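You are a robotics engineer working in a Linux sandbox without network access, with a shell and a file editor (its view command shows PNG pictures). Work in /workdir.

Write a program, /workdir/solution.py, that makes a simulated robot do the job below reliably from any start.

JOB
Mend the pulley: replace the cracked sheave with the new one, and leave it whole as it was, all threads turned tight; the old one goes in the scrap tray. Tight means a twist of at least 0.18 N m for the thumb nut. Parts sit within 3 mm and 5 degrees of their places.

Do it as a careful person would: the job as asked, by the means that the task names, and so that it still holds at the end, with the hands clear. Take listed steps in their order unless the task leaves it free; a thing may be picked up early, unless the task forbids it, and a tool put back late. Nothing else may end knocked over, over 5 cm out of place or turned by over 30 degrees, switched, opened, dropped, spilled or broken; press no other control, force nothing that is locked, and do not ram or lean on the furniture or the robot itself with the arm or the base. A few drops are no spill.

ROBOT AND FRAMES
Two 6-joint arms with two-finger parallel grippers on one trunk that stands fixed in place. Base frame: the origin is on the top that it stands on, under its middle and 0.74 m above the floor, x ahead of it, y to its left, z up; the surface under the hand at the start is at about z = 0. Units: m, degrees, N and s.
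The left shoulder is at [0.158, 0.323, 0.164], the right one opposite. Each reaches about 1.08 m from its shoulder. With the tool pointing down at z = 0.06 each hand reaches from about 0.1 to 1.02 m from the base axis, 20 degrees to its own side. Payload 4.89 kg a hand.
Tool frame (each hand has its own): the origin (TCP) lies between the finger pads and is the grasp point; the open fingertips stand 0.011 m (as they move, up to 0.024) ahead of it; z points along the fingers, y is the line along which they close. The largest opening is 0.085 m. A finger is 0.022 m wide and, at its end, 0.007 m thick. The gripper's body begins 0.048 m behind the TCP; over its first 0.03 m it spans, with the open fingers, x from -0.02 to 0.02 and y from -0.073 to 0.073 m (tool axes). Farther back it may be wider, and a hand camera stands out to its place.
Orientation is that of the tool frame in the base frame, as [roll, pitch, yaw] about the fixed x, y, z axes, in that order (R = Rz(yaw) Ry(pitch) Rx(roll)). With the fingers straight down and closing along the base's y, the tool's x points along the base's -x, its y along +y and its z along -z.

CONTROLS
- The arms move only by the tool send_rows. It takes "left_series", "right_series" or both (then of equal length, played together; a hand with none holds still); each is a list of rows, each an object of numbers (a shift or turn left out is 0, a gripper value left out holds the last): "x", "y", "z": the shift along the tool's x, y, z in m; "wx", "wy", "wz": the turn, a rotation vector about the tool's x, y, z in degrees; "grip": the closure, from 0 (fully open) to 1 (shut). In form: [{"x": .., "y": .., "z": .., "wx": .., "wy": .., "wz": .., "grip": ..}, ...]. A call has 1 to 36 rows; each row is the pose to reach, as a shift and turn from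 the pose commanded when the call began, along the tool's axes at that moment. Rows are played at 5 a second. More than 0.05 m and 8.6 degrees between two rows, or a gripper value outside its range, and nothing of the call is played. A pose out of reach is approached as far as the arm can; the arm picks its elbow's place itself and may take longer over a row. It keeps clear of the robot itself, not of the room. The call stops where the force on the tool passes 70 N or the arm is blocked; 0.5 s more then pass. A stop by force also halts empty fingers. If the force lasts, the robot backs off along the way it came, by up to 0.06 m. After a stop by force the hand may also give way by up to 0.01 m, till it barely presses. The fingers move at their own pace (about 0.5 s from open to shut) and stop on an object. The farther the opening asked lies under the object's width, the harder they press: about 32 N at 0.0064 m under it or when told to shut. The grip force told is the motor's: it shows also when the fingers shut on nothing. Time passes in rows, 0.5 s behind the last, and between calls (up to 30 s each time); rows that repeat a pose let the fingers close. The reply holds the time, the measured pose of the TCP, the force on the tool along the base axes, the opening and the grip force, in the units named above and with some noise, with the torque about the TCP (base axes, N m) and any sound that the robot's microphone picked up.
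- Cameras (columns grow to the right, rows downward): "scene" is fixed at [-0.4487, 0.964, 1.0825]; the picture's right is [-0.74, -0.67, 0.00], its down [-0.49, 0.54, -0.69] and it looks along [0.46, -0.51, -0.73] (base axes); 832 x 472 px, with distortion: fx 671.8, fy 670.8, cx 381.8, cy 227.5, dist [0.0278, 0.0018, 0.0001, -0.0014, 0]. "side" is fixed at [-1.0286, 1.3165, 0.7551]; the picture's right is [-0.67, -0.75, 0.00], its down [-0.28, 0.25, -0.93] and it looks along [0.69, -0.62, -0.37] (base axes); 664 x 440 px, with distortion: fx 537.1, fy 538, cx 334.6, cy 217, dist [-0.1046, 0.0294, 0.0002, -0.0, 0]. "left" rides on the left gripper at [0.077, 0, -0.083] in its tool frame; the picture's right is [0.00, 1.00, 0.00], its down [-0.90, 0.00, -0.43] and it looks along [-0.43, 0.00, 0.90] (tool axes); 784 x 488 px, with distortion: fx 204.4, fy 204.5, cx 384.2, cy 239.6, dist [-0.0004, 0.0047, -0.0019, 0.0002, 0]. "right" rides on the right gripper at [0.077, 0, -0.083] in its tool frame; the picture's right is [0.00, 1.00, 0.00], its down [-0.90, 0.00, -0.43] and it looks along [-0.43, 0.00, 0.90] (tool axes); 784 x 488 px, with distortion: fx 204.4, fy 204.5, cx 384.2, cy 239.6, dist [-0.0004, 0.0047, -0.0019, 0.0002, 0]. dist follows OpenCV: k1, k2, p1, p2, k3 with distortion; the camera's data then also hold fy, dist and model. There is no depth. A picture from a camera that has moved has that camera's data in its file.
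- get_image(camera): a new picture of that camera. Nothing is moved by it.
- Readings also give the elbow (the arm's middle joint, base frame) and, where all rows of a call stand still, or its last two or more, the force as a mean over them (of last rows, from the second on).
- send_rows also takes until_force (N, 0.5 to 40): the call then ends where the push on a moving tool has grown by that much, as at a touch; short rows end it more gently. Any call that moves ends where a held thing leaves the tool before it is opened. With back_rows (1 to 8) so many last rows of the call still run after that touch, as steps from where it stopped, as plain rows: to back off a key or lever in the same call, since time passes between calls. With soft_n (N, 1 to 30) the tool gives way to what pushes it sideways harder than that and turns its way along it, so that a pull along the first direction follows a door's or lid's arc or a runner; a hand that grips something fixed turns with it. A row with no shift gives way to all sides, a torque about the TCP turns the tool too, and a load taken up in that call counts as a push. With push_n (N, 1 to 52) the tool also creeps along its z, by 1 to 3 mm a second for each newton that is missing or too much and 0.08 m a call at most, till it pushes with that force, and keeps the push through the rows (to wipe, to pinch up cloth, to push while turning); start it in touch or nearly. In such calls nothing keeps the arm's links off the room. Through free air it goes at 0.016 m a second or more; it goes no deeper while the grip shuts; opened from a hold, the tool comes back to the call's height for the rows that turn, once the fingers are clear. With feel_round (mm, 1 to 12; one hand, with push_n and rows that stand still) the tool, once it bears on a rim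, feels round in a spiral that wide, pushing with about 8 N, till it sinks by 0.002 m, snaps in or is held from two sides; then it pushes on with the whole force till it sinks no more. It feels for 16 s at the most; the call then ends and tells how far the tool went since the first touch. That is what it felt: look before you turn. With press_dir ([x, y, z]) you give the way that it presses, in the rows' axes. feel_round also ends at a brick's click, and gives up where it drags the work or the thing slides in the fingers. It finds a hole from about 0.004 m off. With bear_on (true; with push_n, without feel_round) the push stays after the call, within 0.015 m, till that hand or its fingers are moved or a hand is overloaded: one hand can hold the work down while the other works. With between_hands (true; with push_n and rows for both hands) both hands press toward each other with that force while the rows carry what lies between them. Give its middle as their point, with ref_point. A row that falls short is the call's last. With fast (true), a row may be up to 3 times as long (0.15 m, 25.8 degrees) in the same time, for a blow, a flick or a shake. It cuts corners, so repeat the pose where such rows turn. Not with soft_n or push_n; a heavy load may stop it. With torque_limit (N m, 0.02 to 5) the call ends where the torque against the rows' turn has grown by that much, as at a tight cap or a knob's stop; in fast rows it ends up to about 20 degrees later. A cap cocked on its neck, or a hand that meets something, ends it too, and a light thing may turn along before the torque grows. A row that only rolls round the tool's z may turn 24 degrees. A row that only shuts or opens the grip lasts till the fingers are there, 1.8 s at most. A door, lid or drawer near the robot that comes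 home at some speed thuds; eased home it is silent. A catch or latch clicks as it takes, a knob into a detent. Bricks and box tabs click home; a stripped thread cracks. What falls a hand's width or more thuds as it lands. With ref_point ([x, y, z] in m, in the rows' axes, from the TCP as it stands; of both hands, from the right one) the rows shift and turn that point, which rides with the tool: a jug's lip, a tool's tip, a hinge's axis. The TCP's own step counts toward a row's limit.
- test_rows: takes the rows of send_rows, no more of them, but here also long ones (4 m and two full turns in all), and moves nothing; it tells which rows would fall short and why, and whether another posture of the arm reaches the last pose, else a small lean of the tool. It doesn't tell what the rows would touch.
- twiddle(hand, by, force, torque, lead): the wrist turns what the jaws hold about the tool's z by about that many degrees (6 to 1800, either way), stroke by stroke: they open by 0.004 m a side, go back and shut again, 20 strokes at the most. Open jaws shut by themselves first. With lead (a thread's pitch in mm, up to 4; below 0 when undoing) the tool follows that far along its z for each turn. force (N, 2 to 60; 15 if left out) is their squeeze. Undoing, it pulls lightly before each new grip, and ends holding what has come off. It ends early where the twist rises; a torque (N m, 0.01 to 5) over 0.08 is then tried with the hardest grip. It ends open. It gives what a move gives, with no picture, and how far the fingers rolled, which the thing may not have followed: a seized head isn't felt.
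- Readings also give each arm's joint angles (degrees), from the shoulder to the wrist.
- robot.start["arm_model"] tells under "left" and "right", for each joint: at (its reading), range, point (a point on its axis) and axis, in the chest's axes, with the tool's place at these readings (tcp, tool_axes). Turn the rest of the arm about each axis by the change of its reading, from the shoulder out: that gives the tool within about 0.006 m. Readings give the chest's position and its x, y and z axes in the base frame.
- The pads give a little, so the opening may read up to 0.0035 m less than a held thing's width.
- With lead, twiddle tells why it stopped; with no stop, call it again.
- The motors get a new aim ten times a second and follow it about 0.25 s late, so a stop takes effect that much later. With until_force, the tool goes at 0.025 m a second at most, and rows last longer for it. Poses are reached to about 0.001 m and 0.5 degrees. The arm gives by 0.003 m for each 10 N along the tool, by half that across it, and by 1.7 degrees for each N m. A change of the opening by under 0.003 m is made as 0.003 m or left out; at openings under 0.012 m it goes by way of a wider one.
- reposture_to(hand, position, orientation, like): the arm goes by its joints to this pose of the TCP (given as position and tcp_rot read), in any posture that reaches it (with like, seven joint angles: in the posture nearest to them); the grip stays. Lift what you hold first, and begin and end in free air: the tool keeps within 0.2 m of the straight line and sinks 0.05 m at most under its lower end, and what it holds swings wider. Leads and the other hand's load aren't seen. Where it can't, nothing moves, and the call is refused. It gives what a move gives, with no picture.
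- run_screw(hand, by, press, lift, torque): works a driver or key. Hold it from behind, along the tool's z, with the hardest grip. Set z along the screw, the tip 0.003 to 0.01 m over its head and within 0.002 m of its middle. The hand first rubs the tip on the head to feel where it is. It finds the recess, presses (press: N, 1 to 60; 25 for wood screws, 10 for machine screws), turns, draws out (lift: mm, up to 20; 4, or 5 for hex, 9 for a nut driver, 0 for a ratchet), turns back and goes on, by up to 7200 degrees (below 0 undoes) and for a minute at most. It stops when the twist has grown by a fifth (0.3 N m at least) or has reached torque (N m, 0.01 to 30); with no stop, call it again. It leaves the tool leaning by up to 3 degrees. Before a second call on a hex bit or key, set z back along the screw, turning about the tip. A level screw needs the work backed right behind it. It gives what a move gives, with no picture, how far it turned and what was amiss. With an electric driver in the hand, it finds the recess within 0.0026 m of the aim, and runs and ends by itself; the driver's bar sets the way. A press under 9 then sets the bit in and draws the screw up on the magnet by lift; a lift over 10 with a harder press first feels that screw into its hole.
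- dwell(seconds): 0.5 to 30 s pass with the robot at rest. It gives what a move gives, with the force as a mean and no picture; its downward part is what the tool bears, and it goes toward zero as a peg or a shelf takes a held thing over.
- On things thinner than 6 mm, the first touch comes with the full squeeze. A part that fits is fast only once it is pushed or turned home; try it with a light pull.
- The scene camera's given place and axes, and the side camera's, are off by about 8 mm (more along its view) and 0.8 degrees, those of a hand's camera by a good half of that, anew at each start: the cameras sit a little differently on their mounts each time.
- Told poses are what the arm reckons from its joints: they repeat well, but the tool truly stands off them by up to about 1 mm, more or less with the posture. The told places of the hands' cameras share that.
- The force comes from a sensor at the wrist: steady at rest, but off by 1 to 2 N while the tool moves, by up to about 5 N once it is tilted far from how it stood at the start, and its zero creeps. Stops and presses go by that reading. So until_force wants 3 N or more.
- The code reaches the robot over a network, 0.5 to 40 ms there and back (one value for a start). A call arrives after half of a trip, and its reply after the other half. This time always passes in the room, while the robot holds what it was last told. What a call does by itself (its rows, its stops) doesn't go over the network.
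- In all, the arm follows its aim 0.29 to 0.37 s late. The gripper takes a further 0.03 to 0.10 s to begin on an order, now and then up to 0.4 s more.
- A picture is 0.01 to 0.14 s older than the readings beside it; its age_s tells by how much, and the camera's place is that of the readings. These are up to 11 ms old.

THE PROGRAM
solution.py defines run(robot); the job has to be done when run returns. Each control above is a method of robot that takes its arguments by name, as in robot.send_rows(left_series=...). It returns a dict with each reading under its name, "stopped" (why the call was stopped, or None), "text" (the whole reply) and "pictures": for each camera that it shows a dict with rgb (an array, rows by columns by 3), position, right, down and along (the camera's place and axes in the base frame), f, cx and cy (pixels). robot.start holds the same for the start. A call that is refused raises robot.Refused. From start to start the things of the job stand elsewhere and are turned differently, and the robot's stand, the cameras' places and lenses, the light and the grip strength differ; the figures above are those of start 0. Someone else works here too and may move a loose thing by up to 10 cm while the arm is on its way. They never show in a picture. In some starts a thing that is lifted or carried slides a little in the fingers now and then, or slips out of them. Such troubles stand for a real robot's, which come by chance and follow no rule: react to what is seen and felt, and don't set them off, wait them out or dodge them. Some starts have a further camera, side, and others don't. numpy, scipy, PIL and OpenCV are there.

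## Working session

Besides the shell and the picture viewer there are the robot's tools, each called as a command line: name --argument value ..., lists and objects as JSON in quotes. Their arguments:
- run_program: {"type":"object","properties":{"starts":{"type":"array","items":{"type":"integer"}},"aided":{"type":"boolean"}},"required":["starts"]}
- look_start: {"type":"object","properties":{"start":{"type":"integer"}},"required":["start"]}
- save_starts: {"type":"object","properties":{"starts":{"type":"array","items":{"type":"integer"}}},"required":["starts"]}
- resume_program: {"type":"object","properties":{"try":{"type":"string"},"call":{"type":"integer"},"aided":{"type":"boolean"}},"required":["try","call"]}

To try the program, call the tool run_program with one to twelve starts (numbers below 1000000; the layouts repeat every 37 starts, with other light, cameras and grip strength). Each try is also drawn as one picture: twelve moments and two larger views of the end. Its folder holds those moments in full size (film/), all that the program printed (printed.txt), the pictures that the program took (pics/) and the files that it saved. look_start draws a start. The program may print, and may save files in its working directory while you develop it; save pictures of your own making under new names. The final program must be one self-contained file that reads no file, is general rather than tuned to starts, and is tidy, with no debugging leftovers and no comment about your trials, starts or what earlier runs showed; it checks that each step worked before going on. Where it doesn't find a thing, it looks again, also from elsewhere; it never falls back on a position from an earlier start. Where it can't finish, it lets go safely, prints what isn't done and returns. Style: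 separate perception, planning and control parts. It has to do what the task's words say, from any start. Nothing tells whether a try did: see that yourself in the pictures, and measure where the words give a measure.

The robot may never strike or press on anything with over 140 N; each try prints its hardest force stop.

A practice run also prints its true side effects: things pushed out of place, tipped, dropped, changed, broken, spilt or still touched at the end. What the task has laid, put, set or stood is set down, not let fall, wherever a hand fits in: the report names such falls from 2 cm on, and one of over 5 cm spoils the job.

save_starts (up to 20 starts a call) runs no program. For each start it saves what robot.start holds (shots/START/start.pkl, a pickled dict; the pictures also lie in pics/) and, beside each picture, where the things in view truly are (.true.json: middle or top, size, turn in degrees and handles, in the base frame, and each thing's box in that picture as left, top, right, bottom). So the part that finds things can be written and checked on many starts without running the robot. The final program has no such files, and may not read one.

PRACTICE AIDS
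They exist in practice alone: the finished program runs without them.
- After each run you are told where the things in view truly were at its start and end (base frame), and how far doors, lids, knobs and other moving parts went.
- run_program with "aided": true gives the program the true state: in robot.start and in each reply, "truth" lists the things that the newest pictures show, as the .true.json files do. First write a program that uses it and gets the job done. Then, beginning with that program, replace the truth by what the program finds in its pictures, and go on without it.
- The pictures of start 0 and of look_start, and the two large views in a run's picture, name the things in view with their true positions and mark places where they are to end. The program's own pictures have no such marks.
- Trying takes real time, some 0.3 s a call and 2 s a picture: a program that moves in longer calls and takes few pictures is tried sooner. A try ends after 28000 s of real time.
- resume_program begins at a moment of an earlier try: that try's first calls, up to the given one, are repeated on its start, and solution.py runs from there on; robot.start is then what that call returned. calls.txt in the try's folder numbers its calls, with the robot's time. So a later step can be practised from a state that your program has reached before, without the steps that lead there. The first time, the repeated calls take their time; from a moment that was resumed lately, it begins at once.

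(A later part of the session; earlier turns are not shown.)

```bash
cd /workdir && ls && wc -l src/*.py && cat build.sh && cat src/c_plan.py
```

```text
build.sh
dev
pics
runs
shots
solution.py
src
start0
   308 src/a_base.py
   587 src/b_vision.py
   576 src/c_plan.py
   153 src/d_control.py
   694 src/e_task.py
  2318 total
#!/bin/bash
cd /workdir/src
cat $(ls [a-e]_*.py) > /tmp/sol.py
if [ "$1" = dev ]; then cat /tmp/sol.py ../dev/hook.py > ../solution.py; fi
if [ "$1" = final ]; then cp /tmp/sol.py ../solution.py; fi
if [ "$1" = inject ]; then cat /tmp/sol.py ../dev/hook.py ../dev/inject.py > ../solution.py; fi
if [ "$1" = exp ]; then cat /tmp/sol.py ../dev/hook.py ../dev/exp.py > ../solution.py; fi


# ======================================================================================
# Planning
# ======================================================================================

def beads(start, end, radius, count):
    """Balls along a line, each as x, y, z, radius."""
    points = np.linspace(*np.broadcast_arrays(start, end), count, axis=-2)
    return np.concatenate([points, np.full((*points.shape[:-1], 1), radius)], -1)


def gap_to_balls(balls, others):
    """For each row of balls its least gap to the others, which may differ from row to row."""
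    a, b = balls[..., :3], np.swapaxes(others[..., :3], -1, -2)
    squares = (a * a).sum(-1, keepdims=True) + (b * b).sum(-2, keepdims=True) - 2 * a @ b
    return ((np.sqrt(np.maximum(squares, 0)) - others[..., None, :, 3]).min(-1) - balls[..., 3]).min(-1)


def gap_to_posts(balls, posts):
    """For each row of balls its least gap to upright cylinders (x, y, radius, top)."""
    aside = np.hypot(balls[..., :1] - posts[:, 0], balls[..., 1:2] - posts[:, 1]) - posts[:, 2]
    above = balls[..., 2:3] - posts[:, 3]
    gaps = np.where((aside > 0) & (above > 0), np.hypot(aside, above), np.maximum(aside, above))
    return (gaps.min(-1) - balls[..., 3]).min(-1)


def gripper_balls(opening, load=None, grip=None):
    """The bulk of a gripper, its camera and what it holds, in the tool's frame."""
    tip = finger_tip(opening)
    balls = [(0, 0, -0.09, 0.042), (-0.035, 0, -0.1, 0.028), (0.08, 0, -0.09, 0.026), (0.05, 0, -0.11, 0.025)]
    for side in (-1, 1):
        balls += [(0, side * (0.035 + 0.2 * opening), -0.06, 0.022), (0, side * (opening / 2 + 0.012), tip - 0.045, 0.018)]
        balls += [(x, side * (opening / 2 + 0.004), tip - back, 0.006) for x in (-0.006, 0.006) for back in (0.006, 0.02)]
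    if load is not None:
        rim, _ = outline(0, PLATE_HALF * load.is_plate, load.width / 2 - 0.004, 0.016)
        balls += [(*point, 0.004) for point in carry(grip, rim + 0.004 * UP)]
    return np.array(balls)


Posture = namedtuple("Posture", "tool joints slack trunk forearm wrist")


class Arm:
    """An arm's kinematics and bulk, with how it now stands and what it holds.

    A stance is the TCP's place, x and y of the tool's z axis, and the last joint's angle.
    `grip` is the pose of the held part in the tool's frame, and `caution` a further gap to
    be kept from the robot itself.
    """

    UPPER, FORE, OFFSET, LINK, TOOL = 0.425, 0.392, 0.134, 0.1, 0.242
    # The robot keeps other links this much further from each ball of a trunk.
    KEPT_OFF = np.outer([0.016] * 4 + [0.024] * 19, (0, 0, 0, 1))
    LOWEST = np.array([-168, -90, 22, -60, 25, -170])
    HIGHEST = np.array([168, 107, 162, 267, 155, 170])

    def __init__(self, name, start):
        self.name, self.side = name, 1 if name == "right" else -1
        self.shoulder = np.add(start["chest position"], start["arm_model"][name]["point"][0])
        aside = (0.3, 0.2) if name == "right" else (-0.1, 0.41)
        self.rest = np.array([*(self.shoulder[:2] + aside), CRUISE, 0, 0, 0])
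        self.stance = self.opening = self.load = self.grip = self.other = None
        self.caution = 0.0

    def solve(self, stances):
        """The elbow-up posture for each stance. Its slack is how far it is inside the joints' ranges."""
        stances = np.atleast_2d(stances)
        z = np.column_stack([stances[:, 3:5], -np.sqrt(1 - (stances[:, 3:5] ** 2).sum(1))])
        centre = stances[:, :3] - self.TOOL * z
        out = centre - self.shoulder
        radius = np.maximum(np.hypot(out[:, 0], out[:, 1]), self.OFFSET)
        heading = np.arctan2(out[:, 1], out[:, 0]) - self.side * np.arcsin(self.OFFSET / radius)
        ahead = np.column_stack([np.cos(heading), np.sin(heading), 0 * heading])
        lateral = self.side * np.cross(UP, ahead)
        link = self.side * np.cross(z, lateral)
        link /= np.linalg.norm(link, axis=1, keepdims=True)
        knee = centre - self.LINK * link
        wrist = knee - self.OFFSET * lateral
        forth, rise = ((wrist - self.shoulder) * ahead).sum(1), wrist[:, 2] - self.shoulder[2]
        bend = np.arccos(np.clip((forth ** 2 + rise ** 2 - self.UPPER ** 2 - self.FORE ** 2)
                                 / (2 * self.UPPER * self.FORE), -1, 1))
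        lean = np.arctan2(forth, rise) - np.arctan2(self.FORE * np.sin(bend), self.UPPER + self.FORE * np.cos(bend))
        elbow = self.shoulder + self.UPPER * (np.sin(lean)[:, None] * ahead + np.cos(lean)[:, None] * UP)
        nod = lean + bend + np.arctan2(link[:, 2], (link * ahead).sum(1))
        joints = np.degrees([self.side * heading, lean, bend, nod, np.arccos((z * lateral).sum(1))]).T
        joints = np.column_stack([wrap(joints[:, 0]), joints[:, 1:], stances[:, 5]])
        slack = np.minimum(joints - self.LOWEST, self.HIGHEST - joints).min(1)
        slack = np.minimum(slack, 1000 * (radius - self.OFFSET - 0.03))

        roll = np.radians(self.side * stances[:, 5:])
        x = -np.cos(roll) * link - np.sin(roll) * np.cross(z, link)
        tool = np.tile(np.eye(4), (len(stances), 1, 1))
        tool[:, :3] = np.stack([x, np.cross(z, x), z, stances[:, :3]], -1)
        trunk = np.hstack([beads(self.shoulder - 0.1 * UP + 0 * z, self.shoulder + 0.02 * UP, 0.066, 4),
                           beads(self.shoulder + 0.05 * lateral, self.shoulder + 0.155 * lateral, 0.063, 4),
                           beads(self.shoulder + 0.138 * lateral, elbow + 0.138 * lateral, 0.057, 11),
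                           beads(elbow + 0.155 * lateral, elbow, 0.065, 4)])
        joints_of_wrist = np.hstack([beads(wrist - 0.015 * lateral, knee, 0.048, 4),
                                     beads(knee - 0.015 * link, centre, 0.048, 4),
                                     beads(centre - 0.02 * z, centre + 0.12 * z, 0.045, 5)])
        return Posture(tool, joints, slack, trunk, beads(elbow, wrist, 0.046, 11), joints_of_wrist)

    def stances(self, poses):
        poses = np.reshape(poses, (-1, 4, 4))
        stances = np.column_stack([poses[:, :3, 3], poses[:, :2, 2], np.zeros(len(poses))])
        unrolled = self.solve(stances).tool
        x, y = ((poses[:, :3, 0] * unrolled[:, :3, axis]).sum(1) for axis in (0, 1))
        stances[:, 5] = self.side * np.degrees(np.arctan2(y, x))
        return stances

    def pose(self, stance):
        return self.solve(stance).tool[0]

    def gripper(self, opening=None):
        return gripper_balls(self.opening if opening is None else opening, self.load, self.grip)

    @staticmethod
    def placed(posture, balls):
        """Balls given in the tool's frame, in the base frame."""
        centres = balls[:, :3] @ np.swapaxes(posture.tool[:, :3, :3], 1, 2) + posture.tool[:, None, :3, 3]
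        return np.concatenate([centres, np.broadcast_to(balls[:, 3:], (*centres.shape[:2], 1))], -1)

    def shunned(self, posture, hand):
        """The balls that the other arm has to keep out of."""
        return np.hstack([posture.trunk + self.KEPT_OFF, np.hstack([posture.forearm, posture.wrist]) + (0, 0, 0, 0.008), hand])

    def bulk(self, stance, gripper):
        posture = self.solve(stance)
        return self.shunned(posture, self.placed(posture, gripper))[0]

    def efforts(self, stances):
        """How far it is to each stance; the base joint can't turn through its back."""
        swings = self.solve(stances).joints[:, 0] - self.solve(self.stance).joints[0, 0]
        return effort(stances, self.stance) + 0.002 * np.abs(swings)

    def steps(self, start, end, length, degrees):
        """Stances from start (left out) to end, so close that no step is longer or turns more."""
        shares = np.linspace(0, 1, 41)
        posture = self.solve(start + shares[:, None] * (end - start))
        turns = Rotation.from_matrix(posture.tool[:, :3, :3])
        efforts = np.max([np.full(40, np.linalg.norm(end[:3] - start[:3]) / 40 / length),
                          np.degrees((turns[:-1].inv() * turns[1:]).magnitude()) / degrees,
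                          np.abs(wrap(np.diff(posture.joints, axis=0))).max(1) / degrees], 0)
        total = np.append(0, np.cumsum(efforts + 1e-9))
        shares = np.interp(np.linspace(0, total[-1], int(total[-1]) + 2)[1:], total, shares)
        return start + shares[:, None] * (end - start)


def effort(a, b):
    """A measure of the way between stances, in metres."""
    change = np.subtract(a, b)
    return (np.linalg.norm(change[..., :3], axis=-1) + 0.15 * np.linalg.norm(change[..., 3:5], axis=-1)
            + 0.0003 * np.abs(change[..., 5]))


def grip_on(part, yaw, tilt=0.0, along=0.0):
    """The part's pose in the tool's frame when the pads hold it by its rim, just over its foot."""
    axes = pointing_down(yaw, tilt)
    lowest = (0.002 if part.shape == "nut" else 0.0015) + 0.011 * abs(axes[2, 0])
    middle = max(lowest + 0.002, min(part.height, PLATE_TOP))
    reach = finger_tip(part.width) + (middle - lowest) / axes[2, 2]
    return inverse(frame((along, 0, middle) - reach * axes[:, 2], axes))


def wide_for(part):
    """The opening with which the fingers pass round a part."""
    return part.width + 0.018


def lowest_tip(tool, part):
    """The height of the fingertips' lowest corner as they shut on a part."""
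    corners = [box_corners((-0.011, 0.011), (-opening / 2 - 0.007, opening / 2 + 0.007), (finger_tip(opening),))
               for opening in (part.width, wide_for(part))]
    return carry(tool, np.vstack(corners))[:, 2].min()


def any_grips(part, pose, ground):
    """Grips across the rim of a part that may lie anyhow, as deep as the ground allows, with their costs."""
    rim, tip = SHAPES[part.shape][0], finger_tip(part.width)
    level = np.degrees(np.arctan2(-pose[2, 0], pose[2, 1]))
    alongs = (0, -0.02, 0.02, -0.035, 0.035) if part.is_plate else (0,)
    for yaw in (90, 270) if part.is_plate else level + np.arange(0, 360, 10):
        across = pose[:3, :3] @ turn("z", yaw)[:, 0]
        if abs(across[2]) > 0.45:
            continue
        side = np.cross(UP, across) / np.hypot(*across[:2])
        for lean, along, depth in itertools.product(LEANS, alongs, (0.011, 0.003)):
            axes = np.column_stack([side, across, np.cross(side, across)]) @ turn("y", -lean)
            line = carry(pose, np.linspace((along, 0, rim.bottom), (along, 0, rim.top), 5))
            tool = frame(line[2] - (tip - depth) * axes[:, 2], axes)
            tool = shifted(tool, max(0.0, ground + 0.0015 - lowest_tip(tool, part)) * UP)
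            x, _, z = carry(inverse(tool), line).T
            bite = np.minimum(tip - z, 0.011 - np.abs(x)).max()
            if bite > 0.003:
                grip = inverse(tool) @ pose
                slant = 180 - tilt_of(grip)
                yield grip, 0.015 * slant + 0.005 * abs(lean) + 10 * abs(along) + abs(across[2]) - 10 * bite


def attitude(part, grip):
    """The pose on a level ground in which a held part can be let go: upright, if the tool can lean so far.

    Else it is on its rim or upside down, to be taken afresh. It hangs a little where the fingertips land first.
    """
    for degrees in (0, -15, 15, -90, 90, 180):
        pose = part.resting(part.upset(grip[1, :3], degrees), 0.0)
        tool = pose @ inverse(grip)
        if min(LEANS) - 1 < np.degrees(np.arctan2(-tool[2, 0], -tool[2, 2])) < max(LEANS) + 1:
            break
    return shifted(pose, max(0.0, -lowest_tip(tool, part)) * UP)


CRUISE = LEAFLET_TOP + 0.075  # a TCP this high passes over all that stands on the table
OVER_PINS = MAT_TOP + STUD_TOP + 0.021  # what is this high passes over the pulley
ROOM, NEAR = 0.008, 0.003  # the gaps kept on the way and at work
LEANS = (0, -15, 15, -25, 25, -35, 35, -45, 45, -55)  # of the tool; above zero its camera goes down
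SWEEP = 66  # how far a hand turns a nut in one stroke while the other hand holds the pulley

# The camera stand between the arms, as posts and as balls.
STAND_POSTS = np.array([(0, 0, 0.052, 0.047), (0.058, -0.013, 0.016, 0.112), (0.058, 0.013, 0.016, 0.112),
                        *((x, 0, 0.028, 0.112) for x in np.linspace(-0.1, 0.04, 6))])
STAND_BALLS = beads((0, 0, 0.11), (-0.17, 0, 0.82), 0.023, 30)


class Planner:
    """Chooses poses and ways that keep the arms off the room, the things and each other."""

    def __init__(self, bench, arms):
        self.bench, (self.left, self.right) = bench, arms
        self.left.other, self.right.other = self.right, self.left
        self.fixed_posts = np.vstack([STAND_POSTS, *((*arm.shoulder[:2], 0.077, 0.03) for arm in arms)])
        # The robot keeps each hand, reckoned as wide open, out of these balls round the arms' feet.
        self.feet = np.array([(*arm.shoulder[:2], z, radius) for arm in arms for z, radius in ((0.02, 0.091), (0.064, 0.101))])
        self.open_hand = gripper_balls(0.085)
        # Till the mat is found, the room is known to be free only as far as the arms first stood.
        balls = np.vstack([arm.bulk(arm.stance, arm.gripper()) for arm in arms])
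        self.first_span = (balls[:, 0] + balls[:, 3]).max() + 0.02, (balls[:, 1] - balls[:, 3]).min() - 0.05
        self.random = np.random.default_rng(0)

    # ---- Clearance -------------------------------------------------------------------

    def gap_to_leaflet(self, balls):
        x, y, z = np.moveaxis(carry(inverse(self.bench.leaflet), balls[..., :3]), -1, 0)
        face = (z * LEAFLET_LEAN - x * LEAFLET_TOP) / np.hypot(LEAFLET_LEAN, LEAFLET_TOP)
        sides = np.stack([face, z - LEAFLET_TOP, x - LEAFLET_DEPTH, np.abs(y) - LEAFLET_HALF])
        return (sides.max(0) - 1.4 * balls[..., 3]).min(1) - 0.01

    def clearance(self, arm, stances, gripper, without=(), beside=None):
        """The least gap at each stance; `beside` is the other arm's bulk, if not as it stands."""
        posture = arm.solve(stances)
        hand = arm.placed(posture, gripper)
        whole = np.hstack([posture.trunk[:, 4:], posture.forearm, posture.wrist, hand])
        if beside is None:
            beside = arm.other.bulk(arm.other.stance, arm.other.gripper())
        own = [gap_to_balls(whole, STAND_BALLS) - 0.005, gap_to_balls(arm.shunned(posture, hand), beside) - 0.005,
               gap_to_balls(np.hstack([posture.wrist[:, 4:], hand]), posture.trunk + arm.KEPT_OFF),
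               gap_to_balls(hand, posture.forearm), gap_to_balls(arm.placed(posture, self.open_hand), self.feet)]
        gaps = [np.min(own, 0) - arm.caution, (hand[:, :4, 2] - hand[:, :4, 3]).min(1) - MAT_TOP,
< truncated lines 282-371 >
...gripper = arm.gripper(None if arm.load else 0.085)
        return stances[(self.clearance(arm, stances, gripper) > ROOM)
                       & (self.clearance(arm, stances, np.vstack([gripper, sight]), without) > 0)]

    def viewpoint(self, arm, target, distance, without=()):
        for stretch, tilts in ((1, (0,)), (1, (-15, 15, -30, 30)), (1.35, (0, -15, 15, -30, 30)), (1.8, (0, -20, 20, 35))):
            stances = self.viewpoints(arm, target, stretch * distance, tilts, without)
            if len(stances):
                return stances[np.argmin(arm.efforts(stances))]
        return None

    def ring_of_views(self, arm, target, without):
        """Up to four viewpoints, rolled as far from each other as may be."""
        ring = np.zeros((0, 6))
        for distance, tilts in ((0.17, (0,)), (0.22, (0,)), (0.22, (0, -15, 15, -30, 30)), (0.3, (0, -20, 20, -35, 35))):
            stances = self.viewpoints(arm, target, distance, tilts, without)
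            if len(stances) >= 4:
                rolls = np.linspace(max(stances[:, 5].min(), -135), min(stances[:, 5].max(), 135), 4)
                leans = np.linalg.norm(stances[:, 3:5], axis=1)
                ring = stances[[np.argmin(np.abs(stances[:, 5] - roll) + 50 * leans) for roll in rolls]]
                if np.ptp(rolls) > 150:
                    break
        return ring if not len(ring) or abs(ring[0, 5] - arm.stance[5]) < abs(ring[-1, 5] - arm.stance[5]) else ring[::-1]

    # ---- Taking and putting ----------------------------------------------------------

    def rise_for(self, part, pose, in_pulley):
        """How far over its place a part is clear of what lies round it."""
        clear = OVER_PINS - part.heights(pose)[0]
        return clear if in_pulley else max(clear, 0.045) if self.bench.by_pulley(part, pose) else 0.045

    def seat_yaws(self, part):
        """The turns of the tool about a part in the pulley at which the fingers miss the studs."""
        offsets = (0,) if part.is_plate else range(0, 180, 15) if part.shape == "nut" else (0, -12, 12, -24, 24)
        return np.array([offset + half for offset in offsets for half in (0, 180)], float)

    def grips(self, part, pose, in_pulley, plain):
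        """The grips to choose from, each with its cost. Plain ones are upright and in the middle."""
        if in_pulley:
            yaws = self.seat_yaws(part) - yaw_of(inverse(self.bench.pulley) @ pose)
            return [(grip_on(part, yaw), 0.003 * abs(wrap(yaw, 180))) for yaw in yaws]
        if plain:
            return [(grip_on(part, yaw), 0.0) for yaw in range(0, 360, 180 if part.is_plate else 10)]
        return list(any_grips(part, pose, self.bench.ground(pose[:2, 3])))

    def grip(self, arm, part, pose, in_pulley, plain=False, beside=None):
        """The easiest grip on a part that lies at this pose, or None."""
        bench, choice = self.bench, self.grips(part, pose, in_pulley, plain)
        if not choice:
            return None
        grips, costs = map(np.array, zip(*choice))
        gripper = gripper_balls(wide_for(part))
        if plain and part.is_plate and not in_pulley:
            seat = bench.pulley @ part.seat
            costs += 10.0 * ~self.workable(arm, [seat @ inverse(g) for g in grips], gripper,
                                           self.rise_for(part, seat, True), ["pulley"], beside)
        tools, rise = np.array([pose @ inverse(g) for g in grips]), self.rise_for(part, pose, in_pulley)
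        covers = {"shroud": bench.by_pulley(part, pose), "lid": bench.in_tray(pose[:2, 3])}
        without = ["pulley"] if in_pulley else [part, *filter(covers.get, covers)]
        sights = beads(tools[:, :3] @ CAMERA_MOUNT[:, 3] + rise * UP, carry(pose, part.height * UP), NUT_RADIUS, 12)
        costs += 0.3 * (gap_to_posts(sights, np.vstack([self.fixed_posts, bench.posts(without)])) < 0)
        for near in (NEAR,) if plain or in_pulley else (NEAR, -0.002):
            best = self.easiest(arm, tools, gripper, rise, without, costs, beside, near)
            if best is not None:
                return grips[best]
        return None

    def shove(self, arm, part):
        """How shut fingers can push a part out of a tight place: their first pose and its shift; or None."""
        bench, middle, gripper = self.bench, part.middle(part.pose), gripper_balls(0.0)
        lying, beside = flat(*middle[:2], bench.ground(middle), yaw_of(part.pose)), self.at_rest(arm.other)
        posts = np.vstack([self.fixed_posts, bench.posts([part, "shroud"])])
        discs = np.column_stack([carry(lying, part.discs()[:, :3]), part.discs()[:, 3]])
        rear = part.width / 2 + PLATE_HALF * part.is_plate
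        for length, behind, yaw in itertools.product((0.03, 0.06, 0.09, 0.12), (0.015, 0.035),
                                                     range(0, 360, 180 if part.is_plate else 20)):
            heading = lying @ flat(0, 0, 0, yaw)
            ahead = heading[:3, 0]
            way = discs + np.linspace(0, length * np.append(ahead, 0), 8)[:, None]
            gaps = np.minimum(gap_to_posts(way, posts), self.gap_to_leaflet(way))
            if (gaps.min() < min(gaps[0], 0.002) - 0.006 or gaps[-1] < 0.003 and length < 0.12
                    or self.grip(arm, part, shifted(lying, length * ahead), False, False, beside) is None and length < 0.12):
                continue
            starts = []
            for aside, height, lean, side in itertools.product((0, -0.25, 0.25, -0.5, 0.5), (0.002, middle[2] / 2), LEANS[:7], (-90, 90)):
                axes = pointing_down(side, lean)
                tips = (-rear - behind, aside * part.width / 2, height + 0.011 * abs(axes[2, 0]))
                starts.append(heading @ frame(tips - finger_tip(0.0) * axes[:, 2], axes))
            free = self.workable(arm, starts, gripper, OVER_PINS, ["shroud"], beside, 0.0)
            shift = (length + behind - 0.008) * ahead
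            for step in np.linspace(0, shift, 10):
                free &= self.clearance(arm, arm.stances([shifted(s, step) for s in starts]), gripper, [part, "shroud"], beside) > 0
            if free.any():
                return starts[np.argmax(free)], shift
        return None

    def turned_for(self, arm, pose, yaws, rise, without, opening, costs=0.0):
        """The pose for the held part, turned so that the tool has the easiest of these yaws."""
        held = yaw_of(arm.grip)
        poses = [pose @ flat(0, 0, 0, yaw + 180 - held) for yaw in yaws]
        best = self.easiest(arm, [p @ inverse(arm.grip) for p in poses], arm.gripper(opening), rise, without, costs)
        return None if best is None else poses[best]

    def parking(self, arm):
        """A free place near the pulley for the held part, where the right hand can take it again."""
        bench, part = self.bench, arm.load
        spots = np.array(list(itertools.product(np.arange(0, 0.6, 0.012), np.arange(-0.42, 0.42, 0.012), [0.0])))
        posts = np.vstack([self.fixed_posts + (0, 0, 0.015, 0), bench.posts()])
        now = yaw_of(arm.pose(arm.stance) @ arm.grip)
        yaws = [now, 90 + 180 * round((now - 90) / 180), 180 * round(now / 180)] if part.is_plate else [now]
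        places = []
        for yaw in yaws:
            discs = np.pad(spots, ((0, 0), (0, 1)))[:, None] + np.column_stack(
                [part.discs()[:, :3] @ turn("z", yaw).T, part.discs()[:, 3]])
            margins = bench.mat_margin(discs[..., :3])
            on_mat, off_mat = margins.min(1) > part.width / 2 + 0.006, margins.max(1) < -part.width / 2 - 0.012
            free = (on_mat | off_mat) & (gap_to_posts(discs, posts) > 0.032) & (self.gap_to_leaflet(discs) > 0.015)
            costs = np.hypot(*(spots[:, :2] - bench.pulley[:2, 3]).T) + 0.03 * off_mat + 0.0003 * abs(yaw - now)
            places += [(cost, x, y, MAT_TOP * on, yaw) for cost, (x, y, _), on in zip(costs[free], spots[free], on_mat[free])]
        standing = attitude(part, arm.grip)
        for _, *place in sorted(places):
            poses = [flat(*place) @ flat(0, 0, 0, yaw) @ standing for yaw in range(0, 360, 360 if part.is_plate else 30)]
            best = self.easiest(arm, [p @ inverse(arm.grip) for p in poses], arm.gripper(wide_for(part)), 0.045, ())
            if best is not None and self.can_go_on(part, part.settled(poses[best], place[2])):
                return poses[best]
        return None

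    def can_go_on(self, part, pose):
        """Whether the right hand can take a parked part plainly or, if it is upset, turn it further upright."""
        grip = self.grip(self.right, part, pose, False, tilt_of(pose) < 45, self.at_rest(self.left))
        return grip is not None and tilt_of(attitude(part, grip)) < max(tilt_of(pose) - 45, 1)

    def tray_place(self, arm, opening):
        """Where the held sheave can be set in the tray, if need be leaning a little from the arm."""
        tray, poses, costs = at_height(self.bench.tray, TRAY_FLOOR), [], []
        outward = np.cross(UP, tray[:3, 3] - arm.shoulder)
        for x, y, yaw, lean in itertools.product((0, -0.015, 0.015), (0, -0.015, 0.015), range(0, 360, 30), (0, 7, 14, 20)):
            level = tray @ flat(x, y, SHEAVE_RADIUS * np.sin(np.radians(lean)), yaw + 180 - yaw_of(arm.grip))
            poses.append(frame(level[:3, 3], about(outward, lean) @ level[:3, :3]))
            costs.append(10 * np.hypot(x, y) + 0.05 * lean)
        best = self.easiest(arm, [p @ inverse(arm.grip) for p in poses], arm.gripper(opening), 0.045, ["lid"], np.array(costs))
        return None if best is None else poses[best]

    def side_view(self, arm, over):
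        """A tool pose beside `over` from which both the held part and the pulley are seen."""
        poses = [over @ frame((x, y, z)) for z in (0, -0.03) for x, y in ((-0.04, -0.08), (-0.04, 0.08), (-0.11, 0))]
        costs = np.array([0, 0, 0.2, 0.3, 0.3, 0.5])
        best = self.easiest(arm, poses, arm.gripper(), 0.0, (), costs)
        return over if best is None else poses[best]

    # ---- Turning the nuts ------------------------------------------------------------

    def roll_range(self, nut_pose, beside=None):
        """The widest stretch of the right arm's last joint that is free over a nut."""
        arm, nut, rolls = self.right, self.bench.nuts[0], np.arange(-160, 161, 10)
        stances = np.tile(arm.stances(nut_pose @ inverse(grip_on(nut, 0))), (len(rolls), 1))
        stances[:, 5] = rolls
        free = self.workable(arm, arm.solve(stances).tool, gripper_balls(wide_for(nut)),
                             self.rise_for(nut, nut_pose, True), ["pulley"], beside)
        runs = [[roll for roll, _ in run] for ok, run in itertools.groupby(zip(rolls, free), lambda pair: pair[1]) if ok]
        widest = max(runs, key=len, default=[0])
        return widest[0], widest[-1]

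    def two_hands(self, pulley):
        """For each arm a nut and a grip on it, leaning apart, with room for a stroke; or None."""
        nuts = sorted(self.bench.nuts, key=lambda nut: -(pulley @ nut.seat)[1, 3])
        gripper, nobody = gripper_balls(wide_for(nuts[0])), np.array([[0, 0, 9.0, 0]])
        options = []
        for arm, nut in zip((self.left, self.right), nuts):
            seat, inward, found = pulley @ nut.seat, 180 * (nut.seat[0, 3] > 0), []
            for aside, tilt in itertools.product((0, -20, 20, -40, 40, -60, 60), (14, 20, 8, 26, 3)):
                grip = grip_on(nut, inward + aside, tilt)
                stroke = [seat @ flat(0, 0, 0, a) @ inverse(grip) for a in np.linspace(-SWEEP / 2, SWEEP / 2, 5)]
                if self.workable(arm, stroke, gripper, 0.035, ["pulley"], nobody).all():
                    found.append((abs(aside) + 2 * abs(tilt - 15), nut, grip, stroke))
            options.append(found)
        for pair in sorted(itertools.product(*options), key=lambda pair: pair[0][0] + pair[1][0])[:80]:
            holders = [arm.bulk(arm.stances(option[3][2]), gripper) for arm, option in zip((self.left, self.right), pair)]
            if all(self.workable(arm, option[3], gripper, 0.035, ["pulley"], holder).all()
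                   for arm, option, holder in zip((self.left, self.right), pair, holders[::-1])):
                return [option[1:3] for option in pair]
        return None

    # ---- Room to work on the pulley --------------------------------------------------

    def suits(self, pulley):
        """Whether every step of the job can be done with the pulley at this pose."""
        beside, plate = self.at_rest(self.left), self.bench.layers[1]
        poses = [pulley @ flat(0, 0, PLATE_TOP, yaw) @ inverse(grip_on(plate, 0)) for yaw in (0, 180)]
        return (self.workable(self.right, poses, gripper_balls(wide_for(plate)), OVER_PINS - PLATE_TOP, ["pulley"], beside).any()
                and all(np.ptp(self.roll_range(pulley @ nut.seat, beside)) >= 150 for nut in self.bench.nuts)
                and self.two_hands(pulley) is not None)

    def pulley_grip(self, plate, *poses):
        """A grip on the top plate that the right hand can keep with the pulley at all these poses."""
        grips = [grip_on(plate, yaw, tilt, along) for along in (0, -0.02, 0.02, -0.035, 0.035)
                 for tilt in (0, -15, 15) for yaw in (0, 180)]
        good = np.all([self.workable(self.right, [pose @ plate.seat @ inverse(grip) for grip in grips],
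                                     gripper_balls(wide_for(plate)), self.rise_for(plate, pose @ plate.seat, True), ["pulley"])
                       for pose in poses], 0)
        return grips[np.argmax(good)] if good.any() else None

    def work_place(self, plate):
        """The nearest pose on the mat that suits the job and that the pulley can be slid to."""
        bench, line = self.bench, np.arange(-0.15, 0.151, 0.015)
        posts = np.vstack([self.fixed_posts, bench.posts(["pulley"])])
        spine = [(x, 0, 0) for x in np.linspace(-EYE_X + 0.01, EYE_X - 0.01, 7)]

        def gap(pose):
            return gap_to_posts(np.column_stack([carry(pose, spine), np.full(7, PLATE_RADIUS)]), posts)

        def moved(x, y, yaw):
            return shifted(swung(bench.pulley, bench.pulley[:2, 3], yaw), (x, y, 0))

        moves = sorted(itertools.product(line, line, (0, -15, 15, -30, 30, -45, 45)),
                       key=lambda move: np.hypot(*move[:2]) + 0.001 * abs(move[2]))
        tried = 0
        for move in moves:
            pose = moved(*move)
            way = [moved(*np.multiply(move, share)) for share in (0.25, 0.5, 0.75)]
            if (bench.mat_margin(carry(pose, spine[1:-1])).min() < PLATE_RADIUS or gap(pose) < 0.02
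                    or min(map(gap, way)) < min(gap(bench.pulley), 0.01) - 0.001):
                continue
            if self.suits(pose) and self.pulley_grip(plate, bench.pulley, *way, pose) is not None:
                return pose
            if (tried := tried + 1) > 300:
                break
        return None
```

```bash
cd /workdir && sed -n 228,325p src/c_plan.py
```

```text
    def __init__(self, bench, arms):
        self.bench, (self.left, self.right) = bench, arms
        self.left.other, self.right.other = self.right, self.left
        self.fixed_posts = np.vstack([STAND_POSTS, *((*arm.shoulder[:2], 0.077, 0.03) for arm in arms)])
        # The robot keeps each hand, reckoned as wide open, out of these balls round the arms' feet.
        self.feet = np.array([(*arm.shoulder[:2], z, radius) for arm in arms for z, radius in ((0.02, 0.091), (0.064, 0.101))])
        self.open_hand = gripper_balls(0.085)
        # Till the mat is found, the room is known to be free only as far as the arms first stood.
        balls = np.vstack([arm.bulk(arm.stance, arm.gripper()) for arm in arms])
        self.first_span = (balls[:, 0] + balls[:, 3]).max() + 0.02, (balls[:, 1] - balls[:, 3]).min() - 0.05
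        self.random = np.random.default_rng(0)

    # ---- Clearance -------------------------------------------------------------------

    def gap_to_leaflet(self, balls):
        x, y, z = np.moveaxis(carry(inverse(self.bench.leaflet), balls[..., :3]), -1, 0)
        face = (z * LEAFLET_LEAN - x * LEAFLET_TOP) / np.hypot(LEAFLET_LEAN, LEAFLET_TOP)
        sides = np.stack([face, z - LEAFLET_TOP, x - LEAFLET_DEPTH, np.abs(y) - LEAFLET_HALF])
        return (sides.max(0) - 1.4 * balls[..., 3]).min(1) - 0.01

    def clearance(self, arm, stances, gripper, without=(), beside=None):
        """The least gap at each stance; `beside` is the other arm's bulk, if not as it stands."""
        posture = arm.solve(stances)
        hand = arm.placed(posture, gripper)
        whole = np.hstack([posture.trunk[:, 4:], posture.forearm, posture.wrist, hand])
        if beside is None:
            beside = arm.other.bulk(arm.other.stance, arm.other.gripper())
        own = [gap_to_balls(whole, STAND_BALLS) - 0.005, gap_to_balls(arm.shunned(posture, hand), beside) - 0.005,
               gap_to_balls(np.hstack([posture.wrist[:, 4:], hand]), posture.trunk + arm.KEPT_OFF),
               gap_to_balls(hand, posture.forearm), gap_to_balls(arm.placed(posture, self.open_hand), self.feet)]
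        gaps = [np.min(own, 0) - arm.caution, (hand[:, :4, 2] - hand[:, :4, 3]).min(1) - MAT_TOP,
                gap_to_posts(np.hstack([posture.wrist, hand]), np.vstack([self.fixed_posts, self.bench.posts(without)]))]
        if self.bench.mat is None:
            front, flank = self.first_span
            gaps.append((hand[..., 2] - hand[..., 3]).min(1) - LEAFLET_TOP - 0.02)
        else:
            front, flank = self.bench.walls
            gaps.append(self.gap_to_leaflet(whole))
        gaps += [front - (whole[..., 0] + whole[..., 3]).max(1), (whole[..., 1] - whole[..., 3]).min(1) - flank]
        gaps.append(np.where(posture.slack < 0, 0.0005 * posture.slack - 0.004, np.inf))
        return np.min(gaps, 0)

    def at_rest(self, arm):
        return arm.bulk(arm.rest, self.open_hand)

    def workable(self, arm, poses, gripper, rise, without, beside=None, near=NEAR):
        """Which tool poses the hand can come down to from `rise` above them."""
        stances = arm.stances(poses)
        good = np.arange(len(stances))
        for share, margin in ((0, near), (1, ROOM), (0.33, near), (0.67, near)):
            if len(good):
                lifted = stances[good] + (0, 0, share * rise, 0, 0, 0)
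                good = good[self.clearance(arm, lifted, gripper, without, beside) > margin]
        return np.isin(np.arange(len(stances)), good)

    def easiest(self, arm, poses, gripper, rise, without, costs=0.0, beside=None, near=NEAR):
        """The index of the workable tool pose that is soonest reached, or None."""
        order = np.argsort(costs + arm.efforts(arm.stances(poses)))
        for batch in np.array_split(order, len(order) // 48 + 1):
            good = batch[self.workable(arm, np.asarray(poses)[batch], gripper, rise, without, beside, near)]
            if len(good):
                return good[0]
        return None

    # ---- Ways ------------------------------------------------------------------------

    def stopovers(self, arm, start, goal):
        """Stances by way of which a detour may lead."""
        stances = []
        for end, far in ((start, goal), (goal, start)):
            for z in (far[2], end[2] + 0.03, end[2] + 0.07, end[2] + 0.14, CRUISE):
                if z > end[2]:
                    stances += [(*end[:2], z, *end[3:]), (*end[:2], z, 0, 0, end[5]), (*end[:2], z, 0, 0, far[5])]
            for share in (0.33, 0.67):
                between = end + share * (far - end)
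                stances += [(*between[:2], z, *between[3:]) for z in (end[2], end[2] + 0.03)]
        headings = arm.side * arm.solve([start, goal]).joints[:, 0]
        for _ in range(100):
            heading = self.random.uniform(headings.min() - 30, headings.max() + 30)
            place = arm.shoulder + turn("z", heading) @ (self.random.uniform(0.2, 0.55), arm.side * arm.OFFSET, 0)
            stances.append((*place[:2], self.random.uniform(0.06, 0.42), 0, 0, self.random.choice([start[5], goal[5]])))
        return np.array(stances)

    def route(self, arm, goal, gripper):
        """Stances that lead to the goal in clear straight legs."""
        nodes = np.vstack([arm.stance, goal, self.stopovers(arm, arm.stance, goal)])
        room = np.minimum(self.clearance(arm, nodes, gripper), ROOM)
        nodes, room = (a[(room >= ROOM) | (np.arange(len(a)) < 2)] for a in (nodes, room))

        def clear(a, b):
            """From or to a tight place a leg may be as tight, but no tighter."""
            least = max(min(room[a], room[b], ROOM) - 0.0015, -0.05)
            return (self.clearance(arm, np.linspace(nodes[a], nodes[b], 7)[1:-1], gripper).min() > least
                    and self.clearance(arm, arm.steps(nodes[a], nodes[b], 0.012, 5), gripper).min() > least)

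        came, queue = {}, [(0.0, 0.0, 0, -1)]
        while queue and room[1] > 0:
```

```bash
cd /workdir && cat src/a_base.py
```

```text
"""Mend the pulley: change its cracked sheave for the new one and scrap the old one.

The file has five parts: geometry and the model of the things, perception, planning,
control, and the job itself. Units are metres, degrees, newtons and newton metres.
"""
import heapq
import itertools
from collections import namedtuple
from contextlib import suppress
from functools import partial

import cv2
import numpy as np
from scipy.spatial.transform import Rotation


# ======================================================================================
# Geometry and the model of the things
# ======================================================================================

UP = np.array([0.0, 0.0, 1.0])


class Trouble(Exception):
    """A step that can't be done; the text says which."""


def frame(position=(0, 0, 0), rotation=None):
    pose = np.eye(4)
    pose[:3, 3] = position
    if rotation is not None:
        pose[:3, :3] = rotation
    return pose


def turn(axis, degrees):
    return Rotation.from_euler(axis, degrees, degrees=True).as_matrix()


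def flat(x, y, z, yaw=0.0):
    """The pose of a thing that lies level."""
    return frame((x, y, z), turn("z", yaw))


def twist(six):
    """The pose given by a shift and a rotation vector in radians."""
    return frame(six[:3], Rotation.from_rotvec(six[3:]).as_matrix())


def inverse(pose):
    return frame(-pose[:3, :3].T @ pose[:3, 3], pose[:3, :3].T)


def carry(pose, points):
    return np.asarray(points) @ pose[:3, :3].T + pose[:3, 3]


def shifted(pose, by):
    """The pose moved along the base axes."""
    return frame(pose[:3, 3] + by, pose[:3, :3])


def at_height(pose, z):
    return shifted(pose, (z - pose[2, 3]) * UP)


def swung(pose, centre, degrees):
    """The pose turned about the upright through a point."""
    return flat(*centre[:2], 0, degrees) @ frame((-centre[0], -centre[1], 0)) @ pose


def yaw_of(pose):
    return np.degrees(np.arctan2(pose[1, 0], pose[0, 0]))


def wrap(degrees, period=360.0):
    return (degrees + period / 2) % period - period / 2


def apart(a, b):
    """The level distance between two poses."""
    return float(np.hypot(*(a[:2, 3] - b[:2, 3])))


def tilt_of(pose):
    return np.degrees(np.arccos(np.clip(pose[2, 2], -1, 1)))


def about(axis, degrees):
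    return Rotation.from_rotvec(np.radians(degrees) * np.asarray(axis) / np.linalg.norm(axis)).as_matrix()


def angle_between(a, b):
    return np.degrees(Rotation.from_matrix(a[:3, :3].T @ b[:3, :3]).magnitude())


def pointing_down(yaw, tilt=0.0):
    """Tool axes with the camera on the side away from yaw; tilt leans the tips toward yaw."""
    return turn("z", yaw) @ np.diag([-1.0, 1.0, -1.0]) @ turn("y", -tilt)


# An upright prism whose outline lies `radius` from a stretch of the x axis, x -/+ half.
# Each mark is a circle on its faces: (x, radius, stuff inside).
Solid = namedtuple("Solid", "stuff x half radius bottom top marks", defaults=((),))

MAT_TOP, MAT_HALF = 0.003, (0.11, 0.18)
WALL_AHEAD, EDGE_RIGHT = 0.43, 0.61  # from the middle of the mat, at the least
WALL_BEYOND = 0.08  # from the table's right edge to the wall
TRAY_TOP, TRAY_FLOOR, TRAY_HALF = 0.030, 0.004, (0.065, 0.055)
LEAFLET_HALF, LEAFLET_TOP, LEAFLET_LEAN, LEAFLET_DEPTH = 0.21, 0.265, 0.165, 0.195
PLATE_HALF, PLATE_RADIUS, PLATE_TOP, SPACER_TOP = 0.036, 0.028, 0.009, 0.024
SHEAVE_RADIUS, SHEAVE_TOP = 0.026, 0.014
NUT_RADIUS, NUT_TOP, NUT_HUB, NUT_PITCH = 0.013, 0.013, 0.0045, 0.001
THREAD = 0.0057  # a nut that is only laid on its stud stands this high over its seat
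STUDS, STUD_TOP, AXLE_TOP, EYE_X = (-0.046, 0.046), 0.069, 0.057, 0.085


def plate(marks=()):
    return Solid("wood", 0, PLATE_HALF, PLATE_RADIUS, 0, PLATE_TOP, marks)


def spacers(bored):
    return [Solid("wood", x, 0, 0.012, PLATE_TOP, SPACER_TOP, ((x, 0.0036, "hole"),) * bored) for x in STUDS]


def pin(x, radius, bottom, top):
    """A steel pin; lower down it mirrors the wood and gives no edge."""
    return [Solid("mirror", x, 0, radius, bottom, top - 0.011), Solid("steel", x, 0, radius, top - 0.011, top)]


def sheave(stuff):
    return [Solid(stuff, 0, 0, SHEAVE_RADIUS - 0.0002, 0, SHEAVE_TOP, ((0, 0.0099, "brass"), (0, 0.006, "hole")))]


AXLE_HOLE, NUT_BORE = (0, 0.0055, "hole"), (0, 0.0032, "hole")
SHAPES = {
    "shell": [plate(), *spacers(False), *pin(0, 0.0039, PLATE_TOP, AXLE_TOP),
              *(solid for x in STUDS for solid in pin(x, 0.0027, SPACER_TOP, STUD_TOP - 0.0007))],
    "middle plate": [plate((AXLE_HOLE,)), *spacers(True)],
    "cheek": [plate((AXLE_HOLE, *((x, 0.0036, "hole") for x in STUDS)))],
    "sheave": sheave("white"),
    "cracked sheave": sheave("olive"),
    "nut": [Solid("brass", 0, 0, NUT_RADIUS - 0.0004, NUT_HUB, NUT_TOP, (NUT_BORE,)),
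            Solid("brass", 0, 0, 0.0063, 0, NUT_HUB, (NUT_BORE,))],
}
PLATES = ("shell", "middle plate", "cheek")


class Part:
    """A part of the pulley. `place` is "pulley", "loose", "hand", "tray" or "lost".

    It is `askew` if it doesn't lie flat and upright, and `fallen` from a slip till a hand has
    set it down squarely again. `raised` is how far a nut stands over its seat.
    """

    def __init__(self, name, shape, x, z, place="pulley"):
        self.name, self.shape, self.place = name, shape, place
        self.seat = flat(x, 0, z)
        self.raised = 0.0
        self.pose = None
        self.fallen = self.askew = False

    @property
    def is_plate(self):
        return self.shape in PLATES

    @property
    def width(self):
        return 2 * (PLATE_RADIUS if self.is_plate else NUT_RADIUS if self.shape == "nut" else SHEAVE_RADIUS)

    @property
    def height(self):
        return max(solid.top for solid in SHAPES[self.shape])

    def discs(self):
        """The outline as discs in the part's own frame: x, y, z, radius."""
        xs = np.linspace(-PLATE_HALF, PLATE_HALF, 5) if self.is_plate else [0.0]
        return np.array([(x, 0, 0, self.width / 2) for x in xs])

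    def upset(self, axis, degrees):
        """The part's own frame turned about a level line through its middle."""
        middle = frame(self.height / 2 * UP)
        return middle @ frame(rotation=about(axis, degrees)) @ inverse(middle)

    def middle(self, pose):
        return carry(pose, self.height / 2 * UP)

    def turned_like(self, pose, other):
        """Of the poses at which the part looks the same as at this one, the nearest to another."""
        change = inverse(pose if other is None else other) @ pose
        spin = np.degrees(np.arctan2(change[1, 0] - change[0, 1], change[0, 0] + change[1, 1]))
        return pose @ flat(0, 0, 0, -180 * round(spin / 180) if self.is_plate else -spin)

    def heights(self, pose):
        """How low and how high the part reaches at this pose."""
        lean = np.sin(np.radians(tilt_of(pose)))
        heights = [carry(pose, (solid.x + side * solid.half, 0, z))[2] + rim * solid.radius * lean
                   for solid in SHAPES[self.shape] for z in (solid.bottom, solid.top) for side in (-1, 1) for rim in (-1, 1)]
        return min(heights), max(heights)

    def resting(self, pose, ground):
        """The pose, raised or lowered till the part stands on ground of this height."""
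        return shifted(pose, (ground - self.heights(pose)[0]) * UP)

    def settled(self, pose, ground):
        """How the part will lie when it is let go at this pose, just over the ground."""
        return self.resting(pose, ground) if tilt_of(pose) > 45 else flat(*pose[:2, 3], ground, yaw_of(pose))


class Bench:
    """What is known of the things on the table."""

    def __init__(self):
        self.mat = self.leaflet = self.walls = self.tray = self.pulley = None
        self.layers = [Part("lower sheave", "cracked sheave", 0, PLATE_TOP),
                       Part("middle plate", "middle plate", 0, SPACER_TOP),
                       Part("upper sheave", "sheave", 0, SPACER_TOP + PLATE_TOP),
                       Part("outer cheek", "cheek", 0, 2 * SPACER_TOP)]
        self.nuts = [Part(f"{name} thumb nut", "nut", x, 2 * SPACER_TOP + PLATE_TOP)
                     for name, x in zip(("first", "second"), STUDS)]
        self.spare = Part("new sheave", "sheave", 0, PLATE_TOP, "loose")
        self.parts = [*self.layers, self.spare, *self.nuts]

    def at(self, *places):
        return [part for part in self.parts if part.place in places and (part.pose is not None or part.place == "pulley")]

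    def plate_levels(self):
        """The heights of the undersides of the plates now in the pulley, over its foot."""
        return sorted([0.0] + [part.seat[2, 3] for part in self.at("pulley") if part.is_plate])

    def mat_margin(self, points):
        """How far inside the mat's edge each point lies; below zero it is outside."""
        local = carry(inverse(self.mat), points)
        return np.min(np.subtract(MAT_HALF, np.abs(local[..., :2])), -1)

    def by_pulley(self, part, pose):
        """Whether a part at this pose lies on the pulley or hard by it."""
        x, y, _ = carry(inverse(self.pulley) @ pose, part.discs()[:, :3]).T
        return np.hypot(np.maximum(np.abs(x) - PLATE_HALF, 0), y).min() < PLATE_RADIUS + part.width / 2 + 0.025

    def in_tray(self, point):
        return self.tray is not None and all(np.abs(carry(inverse(self.tray), (*point[:2], 0))[:2]) < TRAY_HALF)

    def ground(self, point):
        if self.in_tray(point):
            return TRAY_FLOOR
        return MAT_TOP if self.mat is None or self.mat_margin(np.append(point[:2], 0)) > 0 else 0.0

    def posts(self, without=()):
        """The loose things as upright cylinders: x, y, radius, top.

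        The pulley has a "shroud" as high as its pins and the tray a "lid", unless these are left out.
        """
        posts = [np.zeros((0, 4))]

        def add(pose, points, radius, top):
            posts.append([(*carry(pose, (x, y, 0))[:2], radius, pose[2, 3] + top) for x, y in points])

        def add_solids(pose, shape):
            for solid in SHAPES[shape]:
                xs = solid.x + np.linspace(-solid.half, solid.half, 5 if solid.half else 1)
                add(pose, [(x, 0) for x in xs], solid.radius, solid.top)

        if self.pulley is not None and "pulley" not in without:
            add(self.pulley, [(-EYE_X, 0), (EYE_X, 0)], 0.021, PLATE_TOP)
            if "shroud" in without:
                add_solids(self.pulley, "shell")
                for part in self.at("pulley"):
                    add_solids(shifted(self.pulley @ part.seat, part.raised * UP), part.shape)
            else:
                top = STUD_TOP + 0.001 + max(nut.raised for nut in self.nuts)
                add(self.pulley, [(x, 0) for x in np.linspace(-PLATE_HALF, PLATE_HALF, 5)], PLATE_RADIUS + 0.001, top)
        if self.tray is not None and "lid" in without:
            rim = [np.multiply(TRAY_HALF, point) for t in np.linspace(-1, 1, 12) for point in ((t, -1), (t, 1), (-1, t), (1, t))]
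            add(self.tray, rim, 0.005, TRAY_TOP)
        elif self.tray is not None:
            cover = [(x, y) for x in np.linspace(-0.05, 0.05, 4) for y in np.linspace(-0.04, 0.04, 4)]
            add(self.tray, cover, 0.021, TRAY_TOP)
        for part in self.at("loose"):
            if part not in without:
                middle = frame(part.middle(part.pose), part.pose[:3, :3])
                add(middle, part.discs()[:, :2], part.width / 2, part.heights(part.pose)[1] - middle[2, 3])
        return np.vstack(posts)


class Body:
    """A rigid thing. Its pose is `rest` in its parent's frame, moved by `offset`.

    `play` tells how far each of the six numbers of the offset may be expected to go.
    """

    def __init__(self, shape, rest, play, parent=None):
        self.shape, self.solids = shape, SHAPES.get(shape, [])
        self.rest, self.parent = rest, parent
        self.play = np.array(play, float) * [1, 1, 1, *[np.pi / 180] * 3]
        if self.solids and shape not in PLATES:
            self.play[5] = 1e-6  # the turn of a round thing about its axis can't be seen
        self.offset = np.zeros(6)
        self.support = 0.0
        self.seen = 0

    @property
    def pose(self):
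        own = self.rest @ twist(self.offset)
        return own if self.parent is None else self.parent.pose @ own

    def chain(self):
        return [self] + ([] if self.parent is None else self.parent.chain())
```

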